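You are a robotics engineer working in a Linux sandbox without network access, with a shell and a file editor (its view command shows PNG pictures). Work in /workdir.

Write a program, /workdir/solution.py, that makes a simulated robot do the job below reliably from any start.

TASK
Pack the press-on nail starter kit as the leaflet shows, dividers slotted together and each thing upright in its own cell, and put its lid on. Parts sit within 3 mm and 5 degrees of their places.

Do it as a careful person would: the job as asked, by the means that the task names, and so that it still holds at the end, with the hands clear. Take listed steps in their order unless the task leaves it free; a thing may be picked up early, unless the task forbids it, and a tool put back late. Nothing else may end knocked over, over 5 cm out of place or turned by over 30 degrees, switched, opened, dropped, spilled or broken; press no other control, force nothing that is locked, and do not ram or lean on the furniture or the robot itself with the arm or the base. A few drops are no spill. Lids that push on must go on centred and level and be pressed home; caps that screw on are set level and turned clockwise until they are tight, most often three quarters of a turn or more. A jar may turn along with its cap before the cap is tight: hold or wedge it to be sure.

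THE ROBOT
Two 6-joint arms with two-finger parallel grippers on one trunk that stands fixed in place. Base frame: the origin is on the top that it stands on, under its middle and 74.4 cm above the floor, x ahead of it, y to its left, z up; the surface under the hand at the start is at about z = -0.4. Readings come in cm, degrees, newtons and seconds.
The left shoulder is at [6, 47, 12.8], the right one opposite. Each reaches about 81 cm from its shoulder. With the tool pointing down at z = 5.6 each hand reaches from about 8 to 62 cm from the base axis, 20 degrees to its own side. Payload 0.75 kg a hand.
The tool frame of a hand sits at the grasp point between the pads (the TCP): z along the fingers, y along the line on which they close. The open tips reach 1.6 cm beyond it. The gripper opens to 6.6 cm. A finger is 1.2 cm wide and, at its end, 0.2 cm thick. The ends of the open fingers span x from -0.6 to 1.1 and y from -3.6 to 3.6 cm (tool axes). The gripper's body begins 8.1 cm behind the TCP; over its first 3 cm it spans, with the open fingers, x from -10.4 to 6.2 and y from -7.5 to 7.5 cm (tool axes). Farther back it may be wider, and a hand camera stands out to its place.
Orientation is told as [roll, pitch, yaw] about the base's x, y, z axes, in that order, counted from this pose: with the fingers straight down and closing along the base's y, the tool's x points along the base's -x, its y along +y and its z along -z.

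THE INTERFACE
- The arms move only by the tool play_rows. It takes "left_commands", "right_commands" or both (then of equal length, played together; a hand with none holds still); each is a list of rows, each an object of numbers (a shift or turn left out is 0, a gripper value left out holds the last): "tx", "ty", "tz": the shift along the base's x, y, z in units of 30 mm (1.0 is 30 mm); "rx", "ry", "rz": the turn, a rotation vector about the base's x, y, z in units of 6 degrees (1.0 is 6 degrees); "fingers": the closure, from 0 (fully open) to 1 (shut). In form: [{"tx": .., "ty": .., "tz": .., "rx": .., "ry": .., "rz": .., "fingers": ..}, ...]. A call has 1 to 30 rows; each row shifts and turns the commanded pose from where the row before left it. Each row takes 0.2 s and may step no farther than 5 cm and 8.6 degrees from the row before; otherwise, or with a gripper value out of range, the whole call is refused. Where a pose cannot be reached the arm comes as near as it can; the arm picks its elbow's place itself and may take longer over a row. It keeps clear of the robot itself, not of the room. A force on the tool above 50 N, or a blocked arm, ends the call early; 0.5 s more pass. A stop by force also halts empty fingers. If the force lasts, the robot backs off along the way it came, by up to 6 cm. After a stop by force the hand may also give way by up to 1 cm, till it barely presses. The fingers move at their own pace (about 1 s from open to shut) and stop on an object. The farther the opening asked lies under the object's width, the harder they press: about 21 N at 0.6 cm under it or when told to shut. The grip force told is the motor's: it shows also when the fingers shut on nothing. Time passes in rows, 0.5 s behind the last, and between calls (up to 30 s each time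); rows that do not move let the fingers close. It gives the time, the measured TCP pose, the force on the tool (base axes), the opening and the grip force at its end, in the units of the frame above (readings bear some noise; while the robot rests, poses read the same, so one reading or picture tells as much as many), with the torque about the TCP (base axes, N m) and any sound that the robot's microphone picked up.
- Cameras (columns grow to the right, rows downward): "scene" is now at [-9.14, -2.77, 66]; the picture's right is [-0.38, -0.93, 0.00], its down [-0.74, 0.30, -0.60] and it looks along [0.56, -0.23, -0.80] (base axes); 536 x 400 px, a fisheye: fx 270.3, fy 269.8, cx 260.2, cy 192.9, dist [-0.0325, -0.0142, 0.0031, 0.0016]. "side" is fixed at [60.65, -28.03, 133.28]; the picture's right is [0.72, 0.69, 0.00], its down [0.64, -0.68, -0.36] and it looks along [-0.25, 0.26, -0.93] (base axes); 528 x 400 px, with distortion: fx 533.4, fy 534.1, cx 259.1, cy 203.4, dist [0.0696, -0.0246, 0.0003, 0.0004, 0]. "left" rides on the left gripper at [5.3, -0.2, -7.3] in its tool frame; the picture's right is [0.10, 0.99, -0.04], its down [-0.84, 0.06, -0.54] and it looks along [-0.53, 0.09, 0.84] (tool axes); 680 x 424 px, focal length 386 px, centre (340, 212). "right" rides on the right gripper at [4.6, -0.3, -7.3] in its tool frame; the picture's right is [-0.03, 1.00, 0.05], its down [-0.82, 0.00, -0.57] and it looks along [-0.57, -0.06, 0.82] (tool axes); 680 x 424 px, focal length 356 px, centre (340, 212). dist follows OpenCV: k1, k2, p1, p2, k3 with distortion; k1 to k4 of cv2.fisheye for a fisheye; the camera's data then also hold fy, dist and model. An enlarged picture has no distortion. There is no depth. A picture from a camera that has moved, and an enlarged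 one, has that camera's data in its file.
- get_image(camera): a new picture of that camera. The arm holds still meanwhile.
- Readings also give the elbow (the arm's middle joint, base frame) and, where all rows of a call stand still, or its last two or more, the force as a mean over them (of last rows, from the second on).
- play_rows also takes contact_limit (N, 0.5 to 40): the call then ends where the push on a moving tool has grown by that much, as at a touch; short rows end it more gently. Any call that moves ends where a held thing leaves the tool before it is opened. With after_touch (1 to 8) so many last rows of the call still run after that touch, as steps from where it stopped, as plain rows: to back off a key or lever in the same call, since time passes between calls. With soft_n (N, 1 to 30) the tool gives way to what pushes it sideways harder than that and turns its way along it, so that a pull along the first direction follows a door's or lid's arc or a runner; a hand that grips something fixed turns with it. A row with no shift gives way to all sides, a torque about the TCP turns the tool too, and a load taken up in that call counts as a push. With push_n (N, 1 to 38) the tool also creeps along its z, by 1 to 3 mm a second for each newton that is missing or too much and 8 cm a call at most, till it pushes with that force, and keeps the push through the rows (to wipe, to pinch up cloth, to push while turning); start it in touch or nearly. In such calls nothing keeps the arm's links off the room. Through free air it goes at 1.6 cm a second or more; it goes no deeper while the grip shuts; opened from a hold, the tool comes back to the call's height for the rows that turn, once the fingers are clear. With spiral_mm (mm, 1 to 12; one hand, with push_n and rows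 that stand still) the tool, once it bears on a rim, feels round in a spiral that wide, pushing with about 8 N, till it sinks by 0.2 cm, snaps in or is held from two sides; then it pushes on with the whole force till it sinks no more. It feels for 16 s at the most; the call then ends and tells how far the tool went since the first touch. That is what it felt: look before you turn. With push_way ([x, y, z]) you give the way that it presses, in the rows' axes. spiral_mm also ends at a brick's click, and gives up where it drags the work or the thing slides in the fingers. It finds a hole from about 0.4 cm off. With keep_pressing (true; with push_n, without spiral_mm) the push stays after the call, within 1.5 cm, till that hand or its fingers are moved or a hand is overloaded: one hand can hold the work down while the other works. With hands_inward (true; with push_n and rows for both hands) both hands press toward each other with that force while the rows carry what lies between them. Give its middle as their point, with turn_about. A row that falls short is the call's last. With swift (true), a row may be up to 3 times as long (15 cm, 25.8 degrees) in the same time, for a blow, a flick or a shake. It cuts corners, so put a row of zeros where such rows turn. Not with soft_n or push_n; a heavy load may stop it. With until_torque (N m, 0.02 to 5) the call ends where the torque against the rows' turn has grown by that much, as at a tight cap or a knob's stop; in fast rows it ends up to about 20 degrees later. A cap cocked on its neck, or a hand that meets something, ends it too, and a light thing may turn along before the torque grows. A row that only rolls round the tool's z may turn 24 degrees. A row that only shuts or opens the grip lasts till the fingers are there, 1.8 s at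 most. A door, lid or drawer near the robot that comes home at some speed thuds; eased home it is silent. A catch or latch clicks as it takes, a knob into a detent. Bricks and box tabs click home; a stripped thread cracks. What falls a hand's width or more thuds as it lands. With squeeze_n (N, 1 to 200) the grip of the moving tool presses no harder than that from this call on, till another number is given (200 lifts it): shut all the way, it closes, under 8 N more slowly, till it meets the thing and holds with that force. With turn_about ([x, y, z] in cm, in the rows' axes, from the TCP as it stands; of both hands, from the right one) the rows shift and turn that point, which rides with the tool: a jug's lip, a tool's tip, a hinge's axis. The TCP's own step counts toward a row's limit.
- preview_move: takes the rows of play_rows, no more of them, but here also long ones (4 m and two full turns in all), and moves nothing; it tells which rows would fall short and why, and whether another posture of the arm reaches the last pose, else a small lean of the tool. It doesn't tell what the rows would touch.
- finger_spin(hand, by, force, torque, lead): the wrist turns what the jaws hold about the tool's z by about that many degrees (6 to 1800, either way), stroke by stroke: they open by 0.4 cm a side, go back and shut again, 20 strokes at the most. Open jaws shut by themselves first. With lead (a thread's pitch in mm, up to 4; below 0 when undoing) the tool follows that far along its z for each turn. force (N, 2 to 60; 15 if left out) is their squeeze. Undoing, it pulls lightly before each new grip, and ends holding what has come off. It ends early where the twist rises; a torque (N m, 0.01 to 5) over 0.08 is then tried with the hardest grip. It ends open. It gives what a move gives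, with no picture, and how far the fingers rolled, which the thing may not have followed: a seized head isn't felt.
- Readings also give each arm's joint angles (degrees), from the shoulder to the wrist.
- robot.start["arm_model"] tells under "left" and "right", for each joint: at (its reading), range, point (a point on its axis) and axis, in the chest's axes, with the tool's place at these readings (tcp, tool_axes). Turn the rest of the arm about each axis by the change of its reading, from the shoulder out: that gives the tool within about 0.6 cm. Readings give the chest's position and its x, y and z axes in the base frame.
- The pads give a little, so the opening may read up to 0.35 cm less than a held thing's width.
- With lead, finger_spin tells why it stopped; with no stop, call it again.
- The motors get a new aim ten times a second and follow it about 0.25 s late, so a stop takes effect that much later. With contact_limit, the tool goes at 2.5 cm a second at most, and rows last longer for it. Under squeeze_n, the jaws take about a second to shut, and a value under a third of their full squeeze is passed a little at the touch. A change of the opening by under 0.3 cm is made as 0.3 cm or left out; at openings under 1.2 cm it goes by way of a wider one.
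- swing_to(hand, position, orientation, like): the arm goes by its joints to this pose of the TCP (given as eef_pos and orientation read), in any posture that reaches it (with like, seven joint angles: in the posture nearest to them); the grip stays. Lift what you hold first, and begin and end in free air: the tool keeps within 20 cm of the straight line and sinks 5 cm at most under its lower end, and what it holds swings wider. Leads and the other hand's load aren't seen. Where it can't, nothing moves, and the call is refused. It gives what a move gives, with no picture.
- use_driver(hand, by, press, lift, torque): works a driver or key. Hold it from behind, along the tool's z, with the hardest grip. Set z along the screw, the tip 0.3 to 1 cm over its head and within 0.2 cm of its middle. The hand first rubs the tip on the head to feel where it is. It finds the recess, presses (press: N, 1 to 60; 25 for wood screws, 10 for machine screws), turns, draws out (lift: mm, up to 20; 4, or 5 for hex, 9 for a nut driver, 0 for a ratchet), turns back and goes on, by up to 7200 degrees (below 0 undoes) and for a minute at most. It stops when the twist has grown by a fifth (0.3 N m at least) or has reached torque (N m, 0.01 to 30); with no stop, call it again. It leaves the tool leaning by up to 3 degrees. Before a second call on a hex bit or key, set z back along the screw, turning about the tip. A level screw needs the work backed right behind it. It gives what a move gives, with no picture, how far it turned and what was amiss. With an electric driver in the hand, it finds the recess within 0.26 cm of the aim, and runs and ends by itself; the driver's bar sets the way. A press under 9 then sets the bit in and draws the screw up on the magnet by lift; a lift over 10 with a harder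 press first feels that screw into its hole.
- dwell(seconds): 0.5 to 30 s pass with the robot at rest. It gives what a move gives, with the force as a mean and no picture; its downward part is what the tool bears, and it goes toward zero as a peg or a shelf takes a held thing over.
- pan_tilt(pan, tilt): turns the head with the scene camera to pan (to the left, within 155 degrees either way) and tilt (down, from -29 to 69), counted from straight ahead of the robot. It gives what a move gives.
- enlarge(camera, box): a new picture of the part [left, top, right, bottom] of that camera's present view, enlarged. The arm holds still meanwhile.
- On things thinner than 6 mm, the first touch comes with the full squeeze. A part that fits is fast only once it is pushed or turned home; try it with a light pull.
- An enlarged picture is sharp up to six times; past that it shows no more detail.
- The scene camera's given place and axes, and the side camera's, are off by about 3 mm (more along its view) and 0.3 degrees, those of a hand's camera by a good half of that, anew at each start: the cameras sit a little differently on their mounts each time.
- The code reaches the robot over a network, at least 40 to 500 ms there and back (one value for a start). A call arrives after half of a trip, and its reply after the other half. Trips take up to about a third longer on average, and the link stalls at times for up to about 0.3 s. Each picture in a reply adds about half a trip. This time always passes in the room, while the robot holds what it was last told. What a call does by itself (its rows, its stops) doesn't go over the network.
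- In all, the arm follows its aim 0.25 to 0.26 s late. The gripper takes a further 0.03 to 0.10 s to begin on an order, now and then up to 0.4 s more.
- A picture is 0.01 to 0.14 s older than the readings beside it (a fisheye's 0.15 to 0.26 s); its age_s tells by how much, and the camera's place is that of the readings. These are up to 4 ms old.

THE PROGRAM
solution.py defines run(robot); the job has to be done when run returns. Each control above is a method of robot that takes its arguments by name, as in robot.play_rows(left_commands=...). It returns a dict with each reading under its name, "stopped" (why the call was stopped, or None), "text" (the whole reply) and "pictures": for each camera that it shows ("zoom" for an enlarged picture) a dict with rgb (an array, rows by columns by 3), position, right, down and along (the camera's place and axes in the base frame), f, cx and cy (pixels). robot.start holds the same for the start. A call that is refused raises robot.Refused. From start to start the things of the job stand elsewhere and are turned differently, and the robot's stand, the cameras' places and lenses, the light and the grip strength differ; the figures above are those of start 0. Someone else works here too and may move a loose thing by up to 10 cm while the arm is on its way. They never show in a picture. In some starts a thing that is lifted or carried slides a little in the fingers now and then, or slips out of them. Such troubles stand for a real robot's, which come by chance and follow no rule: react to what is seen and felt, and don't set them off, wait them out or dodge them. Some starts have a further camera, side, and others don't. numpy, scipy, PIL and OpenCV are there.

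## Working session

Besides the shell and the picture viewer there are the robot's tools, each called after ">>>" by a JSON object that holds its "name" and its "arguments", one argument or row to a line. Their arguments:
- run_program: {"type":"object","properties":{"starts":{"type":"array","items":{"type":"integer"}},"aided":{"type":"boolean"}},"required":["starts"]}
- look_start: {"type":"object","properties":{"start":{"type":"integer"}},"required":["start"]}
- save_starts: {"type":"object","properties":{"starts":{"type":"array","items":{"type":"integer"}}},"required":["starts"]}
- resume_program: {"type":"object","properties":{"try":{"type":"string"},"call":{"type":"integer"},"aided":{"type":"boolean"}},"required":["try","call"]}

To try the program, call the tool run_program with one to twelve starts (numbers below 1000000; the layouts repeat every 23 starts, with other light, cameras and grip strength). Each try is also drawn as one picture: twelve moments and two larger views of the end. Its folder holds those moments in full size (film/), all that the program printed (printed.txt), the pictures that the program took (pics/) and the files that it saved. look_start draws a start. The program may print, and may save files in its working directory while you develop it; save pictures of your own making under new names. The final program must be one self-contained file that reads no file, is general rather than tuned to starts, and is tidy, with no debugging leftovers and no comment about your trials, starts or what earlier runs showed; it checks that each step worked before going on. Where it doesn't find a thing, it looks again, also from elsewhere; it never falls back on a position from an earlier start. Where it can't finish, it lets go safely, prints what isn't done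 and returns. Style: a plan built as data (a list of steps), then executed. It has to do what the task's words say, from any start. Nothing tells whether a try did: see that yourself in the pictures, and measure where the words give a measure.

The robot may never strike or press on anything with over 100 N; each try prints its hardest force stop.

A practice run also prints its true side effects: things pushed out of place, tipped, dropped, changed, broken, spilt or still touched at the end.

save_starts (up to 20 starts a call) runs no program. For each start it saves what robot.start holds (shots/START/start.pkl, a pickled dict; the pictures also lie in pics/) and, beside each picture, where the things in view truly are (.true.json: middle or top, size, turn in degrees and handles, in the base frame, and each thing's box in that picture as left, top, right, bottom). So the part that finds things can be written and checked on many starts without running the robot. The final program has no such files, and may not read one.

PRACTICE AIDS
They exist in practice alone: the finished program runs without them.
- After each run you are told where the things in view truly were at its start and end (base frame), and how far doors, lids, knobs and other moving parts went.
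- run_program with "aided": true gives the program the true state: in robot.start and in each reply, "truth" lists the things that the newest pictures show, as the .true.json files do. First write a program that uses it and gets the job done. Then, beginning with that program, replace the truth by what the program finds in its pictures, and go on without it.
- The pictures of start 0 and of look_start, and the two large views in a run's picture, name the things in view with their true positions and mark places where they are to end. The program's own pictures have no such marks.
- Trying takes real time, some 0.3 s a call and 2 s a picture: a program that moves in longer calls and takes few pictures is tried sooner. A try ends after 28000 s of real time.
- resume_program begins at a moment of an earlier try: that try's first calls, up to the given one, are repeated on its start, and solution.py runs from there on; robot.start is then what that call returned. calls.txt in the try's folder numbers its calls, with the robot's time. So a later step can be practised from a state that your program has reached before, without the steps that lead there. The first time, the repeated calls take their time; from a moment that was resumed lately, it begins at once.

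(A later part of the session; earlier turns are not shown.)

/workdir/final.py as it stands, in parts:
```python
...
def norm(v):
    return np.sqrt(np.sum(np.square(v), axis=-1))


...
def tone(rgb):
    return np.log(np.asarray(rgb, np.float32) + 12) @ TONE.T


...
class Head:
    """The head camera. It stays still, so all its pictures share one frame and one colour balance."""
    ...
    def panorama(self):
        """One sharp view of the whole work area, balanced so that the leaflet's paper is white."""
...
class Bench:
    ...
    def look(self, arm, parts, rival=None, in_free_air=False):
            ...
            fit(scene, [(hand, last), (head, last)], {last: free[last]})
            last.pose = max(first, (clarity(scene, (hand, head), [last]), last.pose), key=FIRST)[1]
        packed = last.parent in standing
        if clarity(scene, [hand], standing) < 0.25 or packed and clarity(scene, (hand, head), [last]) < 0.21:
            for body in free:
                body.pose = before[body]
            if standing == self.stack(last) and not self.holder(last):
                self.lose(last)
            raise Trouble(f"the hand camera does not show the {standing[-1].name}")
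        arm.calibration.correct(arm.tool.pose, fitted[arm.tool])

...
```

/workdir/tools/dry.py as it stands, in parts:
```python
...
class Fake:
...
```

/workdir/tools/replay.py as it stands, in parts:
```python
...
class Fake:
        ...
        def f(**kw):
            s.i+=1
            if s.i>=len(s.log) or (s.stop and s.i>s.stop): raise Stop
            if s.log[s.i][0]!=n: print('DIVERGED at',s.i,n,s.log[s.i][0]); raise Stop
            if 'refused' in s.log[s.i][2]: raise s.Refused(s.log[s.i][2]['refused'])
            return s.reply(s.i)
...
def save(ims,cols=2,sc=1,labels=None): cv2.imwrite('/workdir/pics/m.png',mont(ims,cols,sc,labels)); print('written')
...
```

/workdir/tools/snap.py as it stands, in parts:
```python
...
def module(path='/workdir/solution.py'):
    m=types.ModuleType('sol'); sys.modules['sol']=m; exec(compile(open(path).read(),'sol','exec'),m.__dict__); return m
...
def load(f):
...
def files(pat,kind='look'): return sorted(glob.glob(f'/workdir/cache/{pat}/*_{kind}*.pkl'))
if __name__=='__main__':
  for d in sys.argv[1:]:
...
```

>>> {"name": "run_program", "arguments": {
  "starts": [22,23,24,25,26,27,28,29],
  "aided": true
}}

```text
start 22: the program ran to its end; ended at 2502 s after 1198 calls; force stops 1, the hardest at 54 N; side effects: none; picture: runs/020_start22/film.png
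truly, at the start (base frame, cm): starter kit box middle [30.6, 1.2, 2.3], turned -109.0 degrees; long divider middle [24.5, 24.2, 1.3], turned 77.0 degrees; short divider middle [29.4, 17.0, 1.3], turned -78.0 degrees; upper tier middle [33.5, -27.1, 1.3], turned 83.0 degrees; short divider middle [34.6, 29.2, 1.3], turned -103.0 degrees; short divider middle [32.2, 18.2, 1.3], turned 97.0 degrees; bow lid middle [17.8, -25.7, 1.7], turned 82.0 degrees; mini glue bottle middle [43.5, 12.7, 2.4], turned -103.0 degrees; mini oil bottle middle [39.1, 25.1, 2.4], turned -91.0 degrees; mini buffer block middle [36.1, 14.8, 2.4], turned -39.0 degrees; mini lotion bottle middle [47.4, 30.2, 2.4], turned -103.0 degrees; base coat bottle middle [38.4, 18.5, 2.4], turned -25.0 degrees; top coat bottle middle [41.2, 31.6, 2.4], turned -103.0 degrees; mini remover bottle middle [46.6, 19.6, 2.4], turned -174.0 degrees; glitter vial middle [55.6, 19.1, 1.8], turned 100.0 degrees; nail case middle [17.2, -3.2, 0.7], turned 78.0 degrees
truly, at the end (base frame, cm): starter kit box middle [30.8, -1.9, 2.3], turned -104.0 degrees; long divider middle [30.7, -1.8, 1.1], turned 76.0 degrees; short divider middle [30.7, -1.8, 1.1], turned -14.0 degrees; upper tier middle [34.5, -29.9, 1.3], turned 78.0 degrees; short divider middle [39.6, 16.8, -0.1], turned -99.0 degrees; short divider middle [31.7, 2.3, 1.1], turned 166.0 degrees; bow lid middle [19.0, -26.9, 1.7], turned 77.0 degrees; mini glue bottle middle [47.6, 7.3, 2.4], turned -102.0 degrees; mini oil bottle middle [43.2, 19.6, 2.4], turned -90.0 degrees; mini buffer block middle [40.5, 9.1, 2.4], turned -36.0 degrees; mini lotion bottle middle [51.3, 25.0, 2.4], turned -101.0 degrees; base coat bottle middle [42.6, 13.0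, 2.4], turned -24.0 degrees; top coat bottle middle [45.1, 26.2, 2.4], turned -101.0 degrees; mini remover bottle middle [50.6, 14.2, 2.4], turned -174.0 degrees; glitter vial middle [55.6, 19.1, 1.8], turned 100.0 degrees; nail case middle [19.9, -7.0, 0.7], turned 78.0 degrees
Stopped because the fingers did not get the short divider 2. Not packed: short divider 2, glue, oil, buffer block, lotion, base coat, top coat, remover, glitter, upper tier, red case, blue case, lid.
wall 4044 cpu 343

start 23: the program ran to its end; ended at 1381 s after 1381 calls; force stops 0; side effects: none; picture: runs/020_start23/film.png
truly, at the start (base frame, cm): starter kit box middle [34.3, 2.1, 2.7], turned -92.0 degrees; long divider middle [28.4, 27.1, 1.7], turned 65.0 degrees; short divider middle [31.6, 21.0, 1.7], turned -74.0 degrees; upper tier middle [20.2, -21.1, 1.6], turned 85.0 degrees; short divider middle [38.6, 30.9, 1.7], turned -104.0 degrees; short divider middle [35.9, 20.0, 1.7], turned 76.0 degrees; bow lid middle [32.5, -25.5, 2.0], turned 76.0 degrees; mini glue bottle middle [47.2, 14.2, 2.7], turned -104.0 degrees; mini oil bottle middle [45.1, 24.8, 2.7], turned -123.0 degrees; mini buffer block middle [39.6, 23.1, 2.7], turned -14.0 degrees; mini lotion bottle middle [51.5, 31.8, 2.7], turned -104.0 degrees; base coat bottle middle [39.4, 16.9, 2.7], turned -102.0 degrees; top coat bottle middle [60.9, 21.2, 2.2], turned -153.0 degrees; mini remover bottle middle [50.1, 25.9, 2.7], turned -104.0 degrees; glitter vial middle [48.7, 19.6, 2.7], turned -119.0 degrees; nail case middle [21.6, 11.1, 1.1], turned 74.0 degrees
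truly, at the end (base frame, cm): starter kit box middle [42.2, 0.3, 2.7], turned -107.0 degrees; long divider middle [42.2, 0.3, 1.5], turned 73.0 degrees; short divider middle [22.6, 0.1, 1.1], turned -120.0 degrees; upper tier middle [20.2, -21.1, 1.6], turned 85.0 degrees; short divider middle [42.2, 0.3, 1.5], turned 151.0 degrees; short divider middle [40.9, -3.8, 1.5], turned -18.0 degrees; bow lid middle [32.5, -25.5, 2.0], turned 76.0 degrees; mini glue bottle middle [47.2, 14.2, 2.7], turned -104.0 degrees; mini oil bottle middle [45.1, 24.8, 2.7], turned -123.0 degrees; mini buffer block middle [39.6, 23.1, 2.7], turned -14.0 degrees; mini lotion bottle middle [51.5, 31.8, 2.7], turned -104.0 degrees; base coat bottle middle [39.4, 16.9, 2.7], turned -102.0 degrees; top coat bottle middle [60.9, 21.2, 2.2], turned -153.0 degrees; mini remover bottle middle [50.1, 25.9, 2.7], turned -104.0 degrees; glitter vial middle [48.7, 19.6, 2.7], turned -119.0 degrees; nail case middle [19.4, 11.9, 1.1], turned 72.0 degrees
Stopped because no arm can bring the short divider 3 to its place. Not packed: short divider 1, short divider 3, glue, oil, buffer block, lotion, base coat, top coat, remover, glitter, upper tier, red case, blue case, lid.
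wall 3008 cpu 190

start 24: the program ran to its end; ended at 926 s after 695 calls; force stops 0; side effects: none; picture: runs/020_start24/film.png
truly, at the start (base frame, cm): starter kit box middle [31.8, -2.4, 3.0], turned -100.0 degrees; long divider middle [24.6, 22.5, 2.0], turned 84.0 degrees; short divider middle [27.9, 20.9, 2.0], turned -79.0 degrees; upper tier middle [31.3, -29.6, 1.9], turned 75.0 degrees; short divider middle [35.6, 28.4, 2.0], turned -105.0 degrees; short divider middle [31.5, 17.0, 2.0], turned 73.0 degrees; bow lid middle [18.8, -25.2, 2.3], turned 87.0 degrees; mini glue bottle middle [44.2, 11.0, 3.1], turned -105.0 degrees; mini oil bottle middle [61.5, 14.7, 2.5], turned -120.0 degrees; mini buffer block middle [46.8, 17.7, 3.1], turned 68.0 degrees; mini lotion bottle middle [48.9, 29.0, 3.1], turned -105.0 degrees; base coat bottle middle [37.6, 14.6, 3.1], turned -117.0 degrees; top coat bottle middle [42.5, 30.7, 3.1], turned -105.0 degrees; mini remover bottle middle [47.3, 23.0, 3.1], turned -105.0 degrees; glitter vial middle [37.8, 19.9, 3.1], turned 155.0 degrees; nail case middle [20.0, 6.3, 1.4], turned 74.0 degrees
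truly, at the end (base frame, cm): starter kit box middle [32.2, -2.5, 3.0], turned -101.0 degrees; long divider middle [32.2, -2.5, 1.8], turned 79.0 degrees; short divider middle [33.0, 1.9, 1.8], turned 169.0 degrees; upper tier middle [32.2, -2.5, 7.2], turned 79.0 degrees; short divider middle [32.2, -2.5, 1.8], turned 169.0 degrees; short divider middle [31.3, -6.9, 1.8], turned -11.0 degrees; bow lid middle [32.3, -2.5, 8.9], turned -101.0 degrees; mini glue bottle middle [35.7, 3.7, 2.9], turned -86.0 degrees; mini oil bottle middle [34.7, -0.7, 2.9], turned -87.0 degrees; mini buffer block middle [33.9, -5.1, 2.9], turned 79.0 degrees; mini lotion bottle middle [33.1, -9.5, 2.9], turned -160.0 degrees; base coat bottle middle [31.4, 4.4, 2.9], turned -128.0 degrees; top coat bottle middle [30.4, 0.0, 2.9], turned -115.0 degrees; mini remover bottle middle [29.6, -4.3, 2.9], turned -130.0 degrees; glitter vial middle [28.7, -8.6, 2.9], turned -141.0 degrees; nail case middle [33.1, 1.7, 7.4], turned -101.0 degrees
wall 1730 cpu 96

start 25: the program ran to its end; ended at 539 s after 456 calls; force stops 0; side effects: none; picture: runs/020_start25/film.png
truly, at the start (base frame, cm): starter kit box middle [34.3, -2.4, 2.7], turned -77.0 degrees; long divider middle [16.8, 17.9, 1.7], turned 102.0 degrees; short divider middle [22.1, 14.6, 1.7], turned 102.0 degrees; upper tier middle [30.1, -32.3, 1.7], turned 106.0 degrees; short divider middle [24.1, 26.7, 1.7], turned -78.0 degrees; short divider middle [26.5, 15.5, 1.7], turned 102.0 degrees; bow lid middle [43.1, -26.6, 2.0], turned -86.0 degrees; mini glue bottle middle [39.3, 15.3, 2.8], turned -78.0 degrees; mini oil bottle middle [31.6, 25.3, 2.8], turned -73.0 degrees; mini buffer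 block middle [33.9, 13.5, 2.8], turned -84.0 degrees; mini lotion bottle middle [35.5, 33.2, 2.8], turned -78.0 degrees; base coat bottle middle [37.0, 19.7, 2.8], turned 137.0 degrees; top coat bottle middle [29.1, 31.8, 2.8], turned -78.0 degrees; mini remover bottle middle [30.2, 20.1, 2.8], turned -7.0 degrees; glitter vial middle [48.7, 28.0, 2.2], turned 113.0 degrees; nail case middle [19.6, -1.7, 1.1], turned 101.0 degrees
truly, at the end (base frame, cm): starter kit box middle [34.5, -2.6, 2.7], turned -78.0 degrees; long divider middle [34.5, -2.6, 1.5], turned 102.0 degrees; short divider middle [35.4, -6.9, 1.5], turned 12.0 degrees; upper tier middle [30.1, -32.3, 1.7], turned 106.0 degrees; short divider middle [33.6, 1.7, 1.5], turned -157.0 degrees; short divider middle [34.5, -2.6, 1.5], turned -168.0 degrees; bow lid middle [43.1, -26.6, 2.0], turned -86.0 degrees; mini glue bottle middle [39.3, 15.3, 2.8], turned -78.0 degrees; mini oil bottle middle [31.6, 25.3, 2.8], turned -73.0 degrees; mini buffer block middle [33.9, 13.5, 2.8], turned -84.0 degrees; mini lotion bottle middle [35.5, 33.2, 2.8], turned -78.0 degrees; base coat bottle middle [37.0, 19.7, 2.8], turned 137.0 degrees; top coat bottle middle [29.1, 31.8, 2.8], turned -78.0 degrees; mini remover bottle middle [30.2, 20.1, 2.8], turned -7.0 degrees; glitter vial middle [48.7, 28.0, 2.2], turned 113.0 degrees; nail case middle [19.6, -1.7, 1.1], turned 101.0 degrees
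Stopped because no arm can bring the short divider 3 to its place. Not packed: short divider 3, glue, oil, buffer block, lotion, base coat, top coat, remover, glitter, upper tier, red case, blue case, lid.
wall 1010 cpu 94

start 26: the program ran to its end; ended at 1572 s after 1074 calls; force stops 0; side effects: none; picture: runs/020_start26/film.png
truly, at the start (base frame, cm): starter kit box middle [30.6, -0.8, 2.7], turned -94.0 degrees; long divider middle [22.1, 22.9, 1.7], turned 88.0 degrees; short divider middle [25.2, 17.3, 1.7], turned -121.0 degrees; upper tier middle [36.6, -29.0, 1.7], turned 93.0 degrees; short divider middle [30.3, 28.1, 1.7], turned -94.0 degrees; short divider middle [30.3, 18.8, 1.7], turned 72.0 degrees; bow lid middle [23.9, -30.8, 2.0], turned 87.0 degrees; mini glue bottle middle [41.6, 13.3, 2.8], turned -94.0 degrees; mini oil bottle middle [37.9, 19.6, 2.8], turned 179.0 degrees; mini buffer block middle [34.2, 24.1, 2.8], turned 98.0 degrees; mini lotion bottle middle [42.7, 31.2, 2.8], turned -94.0 degrees; base coat bottle middle [51.1, 23.2, 2.2], turned 44.0 degrees; top coat bottle middle [36.4, 31.6, 2.8], turned -94.0 degrees; mini remover bottle middle [42.3, 25.2, 2.8], turned -94.0 degrees; glitter vial middle [36.5, 13.5, 2.8], turned -51.0 degrees; nail case middle [18.1, 3.0, 1.1], turned -87.0 degrees
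truly, at the end (base frame, cm): starter kit box middle [31.0, -0.9, 2.7], turned -96.0 degrees; long divider middle [31.0, -0.9, 1.5], turned -96.0 degrees; short divider middle [31.5, 3.3, 1.5], turned 174.0 degrees; upper tier middle [31.1, -1.0, 6.8], turned 84.0 degrees; short divider middle [31.0, -0.9, 1.5], turned 174.0 degrees; short divider middle [30.5, -5.2, 1.5], turned -6.0 degrees; bow lid middle [31.0, -0.9, 8.4], turned -96.0 degrees; mini glue bottle middle [34.0, 5.2, 2.6], turned -101.0 degrees; mini oil bottle middle [33.4, 0.9, 2.6], turned 174.0 degrees; mini buffer block middle [32.8, -3.3, 2.6], turned 84.0 degrees; mini lotion bottle middle [32.5, -7.5, 2.6], turned -160.0 degrees; base coat bottle middle [29.5, 5.7, 2.6], turned -106.0 degrees; top coat bottle middle [29.3, 1.4, 2.6], turned -100.0 degrees; mini remover bottle middle [28.7, -2.8, 2.6], turned -101.0 degrees; glitter vial middle [28.3, -7.0, 2.6], turned 23.0 degrees; nail case middle [31.6, 3.2, 7.0], turned -97.0 degrees
wall 2662 cpu 191

start 27: the program ran to its end; ended at 2507 s after 1462 calls; force stops 0; side effects: none; picture: runs/020_start27/film.png
truly, at the start (base frame, cm): starter kit box middle [38.6, -7.6, 2.2], turned -89.0 degrees; long divider middle [25.4, 18.1, 1.2], turned 96.0 degrees; short divider middle [31.1, 12.6, 1.2], turned 104.0 degrees; upper tier middle [49.2, -32.8, 1.2], turned 107.0 degrees; short divider middle [33.0, 24.2, 1.2], turned -84.0 degrees; short divider middle [34.1, 13.0, 1.2], turned 96.0 degrees; bow lid middle [36.3, -38.7, 1.5], turned 92.0 degrees; mini glue bottle middle [46.7, 11.3, 2.3], turned -84.0 degrees; mini oil bottle middle [38.3, 9.7, 2.3], turned -176.0 degrees; mini buffer block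 middle [38.2, 19.2, 2.3], turned 51.0 degrees; mini lotion bottle middle [44.9, 29.3, 2.3], turned -84.0 degrees; base coat bottle middle [58.0, 20.2, 1.7], turned -176.0 degrees; top coat bottle middle [38.5, 28.7, 2.3], turned -84.0 degrees; mini remover bottle middle [45.5, 23.3, 2.3], turned -84.0 degrees; glitter vial middle [47.1, 17.2, 2.3], turned 93.0 degrees; nail case middle [24.5, -13.4, 0.6], turned 74.0 degrees
truly, at the end (base frame, cm): starter kit box middle [44.2, -6.3, 2.2], turned -99.0 degrees; long divider middle [44.2, -6.2, 1.0], turned 81.0 degrees; short divider middle [44.2, -6.2, 1.0], turned 171.0 degrees; upper tier middle [49.2, -32.8, 1.2], turned 107.0 degrees; short divider middle [44.9, -1.9, 1.0], turned 158.0 degrees; short divider middle [21.4, -0.3, 0.6], turned -120.0 degrees; bow lid middle [36.3, -38.7, 1.5], turned 92.0 degrees; mini glue bottle middle [51.3, 14.8, 2.3], turned -55.0 degrees; mini oil bottle middle [44.5, 11.5, 2.3], turned -150.0 degrees; mini buffer block middle [39.5, 19.2, 2.3], turned 75.0 degrees; mini lotion bottle middle [41.7, 30.8, 2.3], turned -59.0 degrees; base coat bottle middle [58.0, 20.2, 1.7], turned -176.0 degrees; top coat bottle middle [37.8, 27.6, 2.3], turned -60.0 degrees; mini remover bottle middle [44.7, 25.5, 2.3], turned -60.0 degrees; glitter vial middle [48.6, 20.6, 2.3], turned 117.0 degrees; nail case middle [24.5, -13.4, 0.6], turned 74.0 degrees
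Stopped because the short divider 3 does not go in. Not packed: short divider 2, short divider 3, glue, oil, buffer block, lotion, base coat, top coat, remover, glitter, upper tier, red case, blue case, lid.
wall 4033 cpu 439

start 28: the program ran to its end; ended at 266 s after 223 calls; force stops 0; side effects: none; picture: runs/020_start28/film.png
truly, at the start (base frame, cm): starter kit box middle [28.4, -2.6, 2.5], turned -96.0 degrees; long divider middle [13.5, 17.8, 1.4], turned 92.0 degrees; short divider middle [18.8, 16.4, 1.4], turned 136.0 degrees; upper tier middle [38.2, -27.1, 1.3], turned 96.0 degrees; short divider middle [22.4, 27.4, 1.4], turned -85.0 degrees; short divider middle [23.5, 15.6, 1.4], turned 95.0 degrees; bow lid middle [25.1, -28.3, 1.7], turned -75.0 degrees; mini glue bottle middle [36.7, 13.7, 2.5], turned -85.0 degrees; mini oil bottle middle [28.9, 25.7, 2.5], turned -85.0 degrees; mini buffer block middle [36.1, 21.5, 2.5], turned 166.0 degrees; mini lotion bottle middle [44.1, 22.3, 1.9], turned -118.0 degrees; base coat bottle middle [28.9, 13.2, 2.5], turned -31.0 degrees; top coat bottle middle [28.3, 32.0, 2.5], turned -85.0 degrees; mini remover bottle middle [35.6, 26.3, 2.5], turned -85.0 degrees; glitter vial middle [27.5, 17.6, 2.5], turned -161.0 degrees; nail case middle [15.5, -9.0, 0.7], turned 102.0 degrees
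truly, at the end (base frame, cm): starter kit box middle [28.4, -2.6, 2.5], turned -96.0 degrees; long divider middle [23.1, 2.4, 1.4], turned 77.0 degrees; short divider middle [18.8, 16.4, 1.4], turned 136.0 degrees; upper tier middle [38.2, -27.1, 1.3], turned 96.0 degrees; short divider middle [22.4, 27.4, 1.4], turned -85.0 degrees; short divider middle [23.5, 15.6, 1.4], turned 95.0 degrees; bow lid middle [25.1, -28.3, 1.7], turned -75.0 degrees; mini glue bottle middle [36.7, 13.7, 2.5], turned -85.0 degrees; mini oil bottle middle [28.8, 25.7, 2.5], turned -85.0 degrees; mini buffer block middle [36.1, 21.5, 2.5], turned 166.0 degrees; mini lotion bottle middle [44.1, 22.3, 1.9], turned -118.0 degrees; base coat bottle middle [28.9, 13.2, 2.5], turned -31.0 degrees; top coat bottle middle [28.3, 32.0, 2.5], turned -85.0 degrees; mini remover bottle middle [35.5, 26.3, 2.5], turned -85.0 degrees; glitter vial middle [27.5, 17.6, 2.5], turned -161.0 degrees; nail case middle [15.5, -9.0, 0.7], turned 102.0 degrees
Stopped because no arm can bring the long divider to its place. Not packed: long divider, short divider 1, short divider 2, short divider 3, glue, oil, buffer block, lotion, base coat, top coat, remover, glitter, upper tier, red case, blue case, lid.
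wall 496 cpu 55

start 29: the program ran to its end; ended at 560 s after 378 calls; force stops 0; side effects: none; picture: runs/020_start29/film.png
truly, at the start (base frame, cm): starter kit box middle [32.6, -4.4, 2.2], turned -92.0 degrees; long divider middle [18.3, 21.2, 1.2], turned 90.0 degrees; short divider middle [22.8, 16.9, 1.2], turned 90.0 degrees; upper tier middle [35.3, -28.2, 1.2], turned 89.0 degrees; short divider middle [27.3, 28.3, 1.2], turned -90.0 degrees; short divider middle [27.2, 16.9, 1.2], turned 90.0 degrees; bow lid middle [22.8, -28.4, 1.6], turned 97.0 degrees; mini glue bottle middle [39.7, 13.9, 2.3], turned -90.0 degrees; mini oil bottle middle [34.0, 25.4, 2.3], turned -101.0 degrees; mini buffer block middle [32.1, 14.8, 2.3], turned 84.0 degrees; mini lotion bottle middle [39.8, 32.2, 2.3], turned -90.0 degrees; base coat bottle middle [33.5, 19.0, 2.3], turned 32.0 degrees; top coat bottle middle [33.3, 32.2, 2.3], turned -90.0 degrees; mini remover bottle middle [47.8, 24.6, 1.7], turned -155.0 degrees; glitter vial middle [40.0, 19.0, 2.3], turned 179.0 degrees; nail case middle [16.6, 3.4, 0.6], turned 85.0 degrees
truly, at the end (base frame, cm): starter kit box middle [33.1, -4.5, 2.2], turned -93.0 degrees; long divider middle [33.1, -4.5, 1.0], turned 87.0 degrees; short divider middle [33.4, -0.1, 1.0], turned -3.0 degrees; upper tier middle [35.3, -28.2, 1.2], turned 89.0 degrees; short divider middle [33.4, -4.6, 2.5], turned 156.0 degrees; short divider middle [32.9, -8.9, 1.0], turned -3.0 degrees; bow lid middle [22.8, -28.4, 1.6], turned 97.0 degrees; mini glue bottle middle [39.7, 13.9, 2.3], turned -90.0 degrees; mini oil bottle middle [34.1, 25.4, 2.3], turned -101.0 degrees; mini buffer block middle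 [32.1, 14.8, 2.3], turned 84.0 degrees; mini lotion bottle middle [39.8, 32.2, 2.3], turned -90.0 degrees; base coat bottle middle [33.5, 19.0, 2.3], turned 32.0 degrees; top coat bottle middle [33.3, 32.2, 2.3], turned -90.0 degrees; mini remover bottle middle [47.8, 24.6, 1.7], turned -155.0 degrees; glitter vial middle [40.0, 19.0, 2.3], turned 179.0 degrees; nail case middle [16.6, 3.4, 0.6], turned 85.0 degrees
Stopped because no arm can bring the short divider 1 to its place. Not packed: short divider 1, glue, oil, buffer block, lotion, base coat, top coat, remover, glitter, upper tier, red case, blue case, lid.
wall 1030 cpu 69
```

```bash
cd /workdir; python3 tools/ev.py runs/020_* | sed 's/short divider/sd/g; s/no arm can bring/NOARM/g; s/ to its place//g; s/fingers did not get/MISS/g; s/hand camera does not show/NOSHOW/g' | awk '/^==/{k=0} k++<6' | cut -c1-260; cat tools/pic.py tools/snaph.py tools/calls.py
```

```text
== runs/020_start22
  44 lon L0 <58 DROP> <83 H lon p38 t0/0 e4> L0
  123 sho1 L0 <134 DROP> <157 H sho p26 t83/0 e52> L90 <175 MISS sd 1> <196 H sho p27 t95/62 e43> L90 <215 MISS sd 1> <236 H sho p30 t85/63 e44> L90 <256 MISS sd 1> <277 H sho p28 t93/64 e43> L90 <296 MISS sd 1>
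  302 sho2 L0 <305 NOSHOW sd 2> <323 H sho p72 t65/65 e5> <330 H sho p30 t81/65 e45> L90 <357 MISS sd 2> <378 H sho p30 t84/67 e46> L90 <410 handover> <416 NOSHOW sd 2> <438 H sho p29 t80/68 e48> L90 <456 MISS sd 2> <477
  508 sho3 L90 <536 MISS sd 3> <557 H sho p25 t110/67 e47> <564 H sho p71 t67/67 e4> L90 <592 MISS sd 3> <613 H sho p72 t67/66 e5> L90 <638 MISS sd 3> <659 H sho p71 t71/70 e4> L90 <680 handover> L0
  764 sho1 L90 <784 handover>
== runs/020_start23
  83 sho1 L0 <94 DROP> <117 H sho p25 t95/4 e157> R90 <128 MISS sd 1> <149 H sho p17 t82/4 e202> <158 H sho p21 t0/4 e160> <167 H sho p22 t0/4 e160> <174 H sho p27 t92/4 e165> R90 <182 MISS sd 1> <203 H sho p23 t13/4 e173> L10 <207 NOSHOW sd 1> <225 
  275 sho3 L0 <288 DROP> <311 H sho p65 t4/4 e4> <319 H sho p60 t92/0 e200> <319 NOARM sd 3> <330 NOARM sd 3> <340 NOARM sd 3> <350 NOARM sd 3>
  360 sho1 L10 <434 sd 1 does not go in> <510 sd 1 does not go in> L12 <620 sd 1 does not go in> <695 sd 1 does not go in> L12 <806 sd 1 does not go in>
  814 sho3 <814 NOARM sd 3> <824 NOARM sd 3> <834 NOARM sd 3> <844 NOARM sd 3> <854 NOARM sd 3>
  864 sho1 L12 <946 sd 1 does not go in> <1029 sd 1 does not go in> L12 <1139 sd 1 does not go in> L24 <1245 sd 1 does not go in> <1321 sd 1 does not go in>
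== runs/020_start24
  165 sho3 L12 <168 NOSHOW sd 3> <186 H sho p48 t6/0 e7> L0
  298 buf L24 <301 buffer block is not where it was> L24
  579 blu R0 <594 DROP> <618 H blu p53 t22/0 e90> R0
== runs/020_start25
  62 lon L0 <76 DROP> <99 H lon p50 t0/0 e3> R0
  140 sho1 L12 <154 DROP> <177 H sho p54 t5/5 e4> L10
  246 sho3 L0 <262 DROP> <286 H sho p37 t85/0 e221> R90 <294 MISS sd 3> <315 H sho p59 t85/0 e220> <315 NOARM sd 3> <333 H sho p59 t77/0 e217> <333 NOARM sd 3> <344 NOARM sd 3> <354 NOARM sh
== runs/020_start26
  44 lon L0 <56 DROP> <79 H lon p47 t92/92 e2> <88 H sho p20 t78/90 e29> <97 H sho p20 t67/90 e23> <104 H sho p21 t83/90 e30> <113 H sho p21 t76/90 e29> <122 H sho p20 t102/90 e30> L90 <134 handover>
  213 sho2 R0 <223 MISS sd 2> <246 H sho p68 t90/90 e1> L90 <258 handover> <259 DROP> <283 H sho p59 t80/79 e2> L90 <295 handover>
  335 sho3 L0 <347 DROP> <371 H sho p72 t95/97 e2> R90 <384 handover>
  500 buf L24 <513 DROP> <536 H buf p62 t90/90 e3> L90 <549 handover>
  620 bas L12 <632 DROP> <655 H bas p37 t91/91 e3> L70c8 <676 handover>
== runs/020_start27
  87 sho1 L24c8 R0
  165 sho2 L24c8 <181 DROP> <204 H sho p22 t103/0 e118> <213 H sho p26 t91/0 e121> L90 <222 MISS sd 2> <243 H sho p28 t93/0 e121> L90 <253 MISS sd 2> <274 H sho p46 t93/0 e102> L90 <285 handover> <291 NOSHOW sd 2> <313 H sho p37 t91/0 e102> L90 <322 
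  329 sho3 L24 <342 DROP> <365 H sho p32 t90/49 e87> <372 H sho p55 t50/49 e7> L90 <382 MISS sd 3> <403 H sho p69 t53/52 e7> L90 <415 handover> <416 SLIP> <437 H sho p7 t0/36 e60> <446 H sho p29 t89/36 e98> L90 <457 MISS sd 3> <478 H sho p29 t100/38 e100> L90 
  508 sho2 L90 <527 MISS sd 2> <548 H sho p22 t88/40 e91> <557 H sho p28 t89/40 e91> L90 <576 MISS sd 2> <597 H sho p28 t87/41 e90> <604 H sho p26 t95/41 e222> L90 <623 MISS sd 2> <644 H sho p22 t90/41 e90> L90 <655 MISS sd 2> <
  708 sho3 L90 <711 NOSHOW sd 3> <729 H sho p21 t92/44 e91> <738 H sho p25 t90/44 e90> <745 H sho p26 t96/44 e222> L90 <755 SLIP> <776 H sho p26 t85/43 e100> L90 <786 MISS sd 3> <807 H sho p22 t90/54 e235> <816 H sho p23 t90/54 e235> L90 <824 MISS sd
== runs/020_start28
  44 lon L12 <55 DROP> <80 H lon p42 t176/5 e3> <80 NOARM long divider> <91 NOARM long divider> <101 NOARM long divider> <111 NOARM long divider> <121 NOARM long divider> <131 NOARM long divider to its
== runs/020_start29
  84 sho1 L24 <102 DROP> <125 H sho p21 t78/13 e152> <132 H sho p34 t77/13 e152> <132 NOARM sd 1> <143 NOARM sd 1> <153 NOARM sd 1> <163 NOARM sd 1>
  165 sho2 L0 R0
  276 sho1 <276 NOARM sd 1> <286 NOARM sd 1> <296 NOARM sd 1> <306 NOARM sd 1> <316 NOARM sd 1> <326 NOARM sd 1> <336 no a
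"""pic.py scale cols run:call,call run:call ... -> raw pictures"""
import sys,cv2; sys.path.insert(0,'/workdir/tools')
from replay import *
ims=[]; lab=[]
for a in sys.argv[3:]:
    d,c=a.split(':'); F=Fake('/workdir/runs/'+d,None); idx=[i for i in range(1,len(F.log)) for _ in F.log[i][2].get('pictures',{})]
    for i in c.split(','): ims.append(cv2.imread(F.files[idx.index(int(i))])); lab.append(d+':'+i)
save(ims,int(sys.argv[2]),float(sys.argv[1]),lab)
"""snaph.py run:stop ... : stores each hunt's views (cache/run/NNNN_hunt.pkl) and the job before each carry_out after a hunt"""
import sys; sys.path.insert(0,'/workdir/tools')
from snap import *
for a in sys.argv[1:]:
    r,_,stop=a.partition(':'); d='/workdir/runs/'+r; out='/workdir/cache/'+r; os.makedirs(out,exist_ok=True)
    m=module(d+'/solution.py'); rec=m._G['rec']=m._Rec(Fake(d,int(stop) if stop else None)); pd=m.Sightings.pin_down; co=m.Job.carry_out; st={'n':{},'h':0}
    def dump(tag,**k):
        i=len(rec.log)-1; job=m._G['job']; ref=job.head.reference; job.head.reference=None
        P(open(f'{out}/{i:04d}_{tag}.pkl','wb')).dump(dict(i=i,job=job,steps=m._G['steps'],truth=[t for n,_,r in rec.log[-3:] for t in r.get('truth',[])],**k)); job.head.reference=ref
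    def npd(S,place,guess):
        n=st['n'][S.part.name]=st['n'].get(S.part.name,0)+1
        if n==1: dump('hunt',part=S.part,views=list(S.charts),place=place,guess=guess); st['h']=1
        return pd(S,place,guess)
    def nco(job,step):
        if st['h']: dump('plan',step=step); st['h']=0
        return co(job,step)
    m.Sightings.pin_down=npd; m.Job.carry_out=nco
    try: m._run(rec)
    except (Stop,Exception) as e: print(a,len(rec.log),repr(e))
import pickle,sys,numpy as np
L=pickle.load(open(sys.argv[1]+'/log.pkl','rb')); name=sys.argv[2]
for i in range(int(sys.argv[3]),int(sys.argv[4])+1):
    n,k,r=L[i]
    if n=='play_rows':
        h='left' if 'left_commands' in k else 'right'; p=np.array(r[h+'_eef_pos'])
        t=min([t for t in r['truth'] if name in t['name']],key=lambda t:np.linalg.norm(t['centre']-p))
        print(i,len(k[h+'_commands']),r['clock'],p.round(1).tolist(),'w',r[h+'_gripper_width'],'F',r[h+'_grasp_force'],'rel',(t['centre']-p).round(1).tolist(),int(t['yaw']),t['tilt'])
```

```bash
cd /workdir; sed -i "s/if n==1: dump('hunt'/if n<=3: dump('hunt'/" tools/snaph.py; (python3 tools/snaph.py 020_start22:570 020_start23:320 020_start28:82 > /tmp/a.txt 2>&1 &) ; (python3 tools/snaph.py 020_start25:335 020_start26:125 020_start27:405 020_start29:135 > /tmp/b.txt 2>&1 &) ; python3 tools/pic.py 0.6 3 020_start22:157,323 020_start23:117,311 020_start25:286,315 020_start27:204,372 020_start28:80 020_start29:125,132 020_start26:88
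```

```text
written
```

View /workdir/pics/m.png

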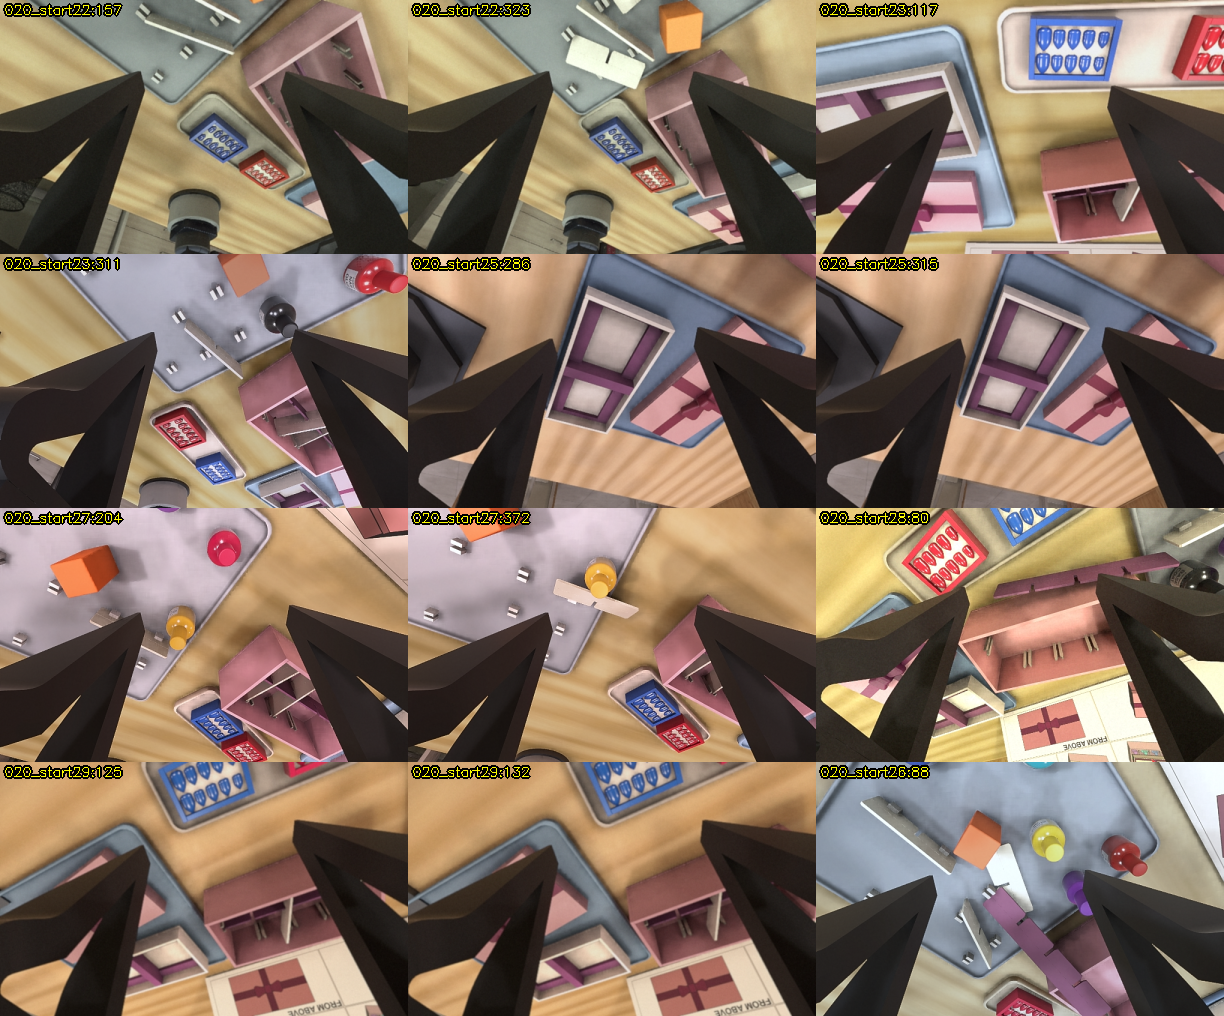

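```bash
cd /workdir; python3 tools/calls.py runs/020_start22 short 574 593 | tail -7; echo; python3 tools/calls.py runs/020_start27 short 373 383; echo;  python3 tools/calls.py runs/020_start27 short 404 417; echo; python3 tools/calls.py runs/020_start26 short 372 385; sed -n '/^564 /,/^592 /p' runs/020_start22/trace.txt | cut -c1-110 | grep -v STOCK; grep STOPPED runs/020_start22/trace.txt | cut -c1-150
```

```text
586 1 1207.1 [31.5, 18.3, 2.5] w 3.69 F 0.1 rel [1.2, -2.6, -2.0] 120 66
587 1 1208.2 [31.5, 18.3, 2.5] w 3.72 F 0.0 rel [1.2, -2.6, -2.0] 120 66
588 1 1209.4 [31.5, 18.3, 2.4] w 3.69 F 0.1 rel [1.2, -2.6, -2.0] 120 66
589 1 1210.6 [31.5, 18.3, 2.5] w 3.69 F 0.0 rel [1.2, -2.7, -2.0] 120 66
590 1 1211.7 [31.5, 18.3, 2.5] w 3.72 F 0.0 rel [1.2, -2.7, -2.0] 120 66
591 1 1217.7 [31.5, 18.4, 2.3] w 2.36 F 4.9 rel [0.8, -2.8, -1.7] 120 63
592 1 1218.9 [31.5, 18.4, 2.3] w 2.36 F 5.1 rel [0.8, -2.8, -1.7] 120 63

373 26 625.9 [30.6, 15.6, 8.0] w 6.61 F 0.0 rel [6.0, -4.4, -6.6] 102 49
376 1 627.4 [30.5, 15.6, 7.9] w 3.71 F 0.1 rel [6.1, -4.4, -6.5] 102 49
377 5 629.0 [33.5, 14.7, 4.8] w 3.71 F 0.1 rel [3.1, -3.5, -3.4] 102 49
378 5 630.6 [35.3, 14.3, 2.6] w 3.71 F 0.4 rel [1.4, -3.1, -1.2] 102 49
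379 1 631.4 [35.3, 14.4, 2.6] w 3.71 F 0.2 rel [1.4, -3.2, -1.2] 102 49
380 1 632.1 [35.5, 14.4, 2.8] w 3.71 F 0.5 rel [1.4, -3.3, -1.4] 103 49
381 1 635.1 [35.6, 14.3, 3.0] w 0.0 F 15.9 rel [1.2, -3.4, -1.6] 96 52
382 1 635.9 [35.6, 14.3, 3.0] w 0.0 F 16.7 rel [1.2, -3.4, -1.6] 96 52

404 24 680.2 [32.2, 8.2, 7.6] w 6.61 F 0.1 rel [4.6, 2.7, -6.2] 96 52
407 1 683.3 [32.2, 8.3, 7.6] w 3.81 F 0.0 rel [4.6, 2.6, -6.2] 96 52
408 4 684.7 [34.3, 8.8, 4.3] w 3.81 F 0.1 rel [2.5, 2.1, -2.9] 96 52
409 1 685.5 [34.5, 8.6, 4.5] w 3.81 F 0.1 rel [2.3, 2.3, -3.1] 96 52
410 5 687.0 [36.2, 9.0, 2.2] w 3.81 F 0.1 rel [0.6, 1.9, -0.8] 96 52
411 1 688.4 [36.2, 9.0, 2.2] w 2.97 F 5.6 rel [0.6, 1.9, -0.8] 96 52
412 1 689.2 [36.2, 9.0, 2.2] w 2.97 F 5.7 rel [0.6, 1.9, -0.8] 96 52
413 9 691.8 [36.2, 9.1, 6.2] w 2.97 F 5.6 rel [0.6, 1.9, -0.8] 96 52
416 29 693.6 [36.2, 9.1, 7.2] w 1.01 F 0.0 rel [1.1, 2.2, -5.8] 98 36

372 24 705.2 [25.9, 45.0, 28.2] w 6.55 F 0.0 rel [-0.0, -29.4, -27.0] -131 97
373 23 710.4 [21.8, 10.7, 8.2] w 6.59 F 0.1 rel [4.0, 4.9, -7.0] -131 97
376 1 711.9 [21.8, 10.7, 8.2] w 3.66 F 0.0 rel [4.0, 4.9, -7.0] -131 97
377 4 713.3 [23.6, 12.0, 5.1] w 3.66 F 0.0 rel [2.3, 3.6, -3.9] -131 97
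378 5 714.9 [24.6, 13.0, 2.9] w 3.66 F 0.0 rel [1.3, 2.5, -1.7] -131 97
379 1 715.7 [24.6, 13.0, 2.8] w 3.66 F 0.3 rel [1.3, 2.6, -1.6] -131 97
380 1 717.6 [24.6, 13.0, 2.7] w 2.92 F 6.5 rel [1.3, 2.6, -1.5] -130 96
381 1 718.4 [24.6, 13.0, 2.7] w 2.92 F 6.9 rel [1.3, 2.6, -1.5] -130 96
382 9 720.7 [24.6, 13.1, 6.2] w 2.92 F 7.0 rel [1.4, 2.6, -1.5] -131 97
385 15 724.9 [22.1, -2.1, 19.7] w 2.92 F 7.2 rel [1.0, 2.3, -2.5] -150 45
564 HUNT sho 4 p71 [32.4, 15.8, 0.7] tilt 67 true [32.2, 16.1, 0.5] 67
564 STEP short divider 3
564 pick left 3.82 tilt 90 (31 18 yaw -42 bend 126) (22 2 yaw 0 bend 97)
567  look  sho 87/92  col[29, 79]
579   align 11 [-5 -5 0|2 -2 0]
590   align 11 [-10 -7 -1|2 -3 0]
592   grip 2.36
842 STOPPED stopped in row 1 (left hand): the force on the tool passed its limit at 54 N (the readings are from after the stop); the commanded pose is
```

```bash
cd /workdir; while pgrep -f snaph.py >/dev/null; do sleep 5; done; cat /tmp/a.txt /tmp/b.txt; for d in cache/020*; do echo $d $(ls $d | grep hunt | cut -c1-4); done
```

```text
020_start22:570 571 Stop()
020_start23:320 321 Stop()
020_start28:82 83 Stop()
020_start25:335 336 Stop()
020_start26:125 126 Stop()
020_start27:405 406 Stop()
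020_start29:135 136 Stop()
cache/020_start22 0083 0157 0196 0236 0330 0378 0438 0484 0564
cache/020_start23 0117 0149 0158 0319
cache/020_start25 0099 0177 0286 0315 0333
cache/020_start26 0079 0088 0097 0104
cache/020_start27 0204 0213 0243 0372 0403
cache/020_start28 0080
cache/020_start29 0125 0132
```

```bash
cd /workdir; cat > tools/hb.py <<'EOF'
"""helper: the last panorama before a hunt while all was in order"""
import sys,re; sys.path.insert(0,'/workdir/tools')
from snap import *
import cv2
def earlier(m,f):
    run=f.split('/')[-2]; i=int(os.path.basename(f)[:4]); d='/workdir/runs/'+run; F=Fake(d,None)
    idx=[j for j in range(1,len(F.log)) for _ in F.log[j][2].get('pictures',{})]
    P=[j for j in range(1,i) if all(F.log[k][0]=='enlarge' for k in range(j,j+7)) and F.log[j-1][0]!='enlarge']
    H=[int(l.split()[0]) for l in open(d+'/trace.txt') if ' HUNT ' in l]
    j=[j for j in P[:-1] if not any(j<h<j+25 for h in H)][-1]
    Z=[{**F.log[k][2]['pictures']['zoom'],'rgb':cv2.imread(F.files[idx.index(k)])[:,:,::-1].copy()} for k in range(j,j+7)]
    h=m.Head.__new__(m.Head); h.enlarged=lambda t:Z.pop(0); return h.panorama()
if __name__=='__main__':
    m=module(); ims=[]
    for a in sys.argv[1:]:
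        r,c=a.split(':'); f=f'/workdir/cache/020_start{r}/{int(c):04d}_hunt.pkl'; d=load(f); v=d['views'][0]; e=earlier(m,f)
        D=m.tone(v.rgb)-m.tone(e.rgb); s=np.s_[330:690,230:790]
        ims+=[np.clip(v.rgb[s][...,::-1],0,255).astype('u1'),np.clip(np.dstack([m.norm(D[s][...,1:])*2500]+[np.abs(D[s][...,0])*800]*2),0,255).astype('u1')]
    save(ims,4,.6)
EOF
python3 tools/hb.py 22:157 23:117 25:286 27:204 29:125 26:88
```

```text
written
```

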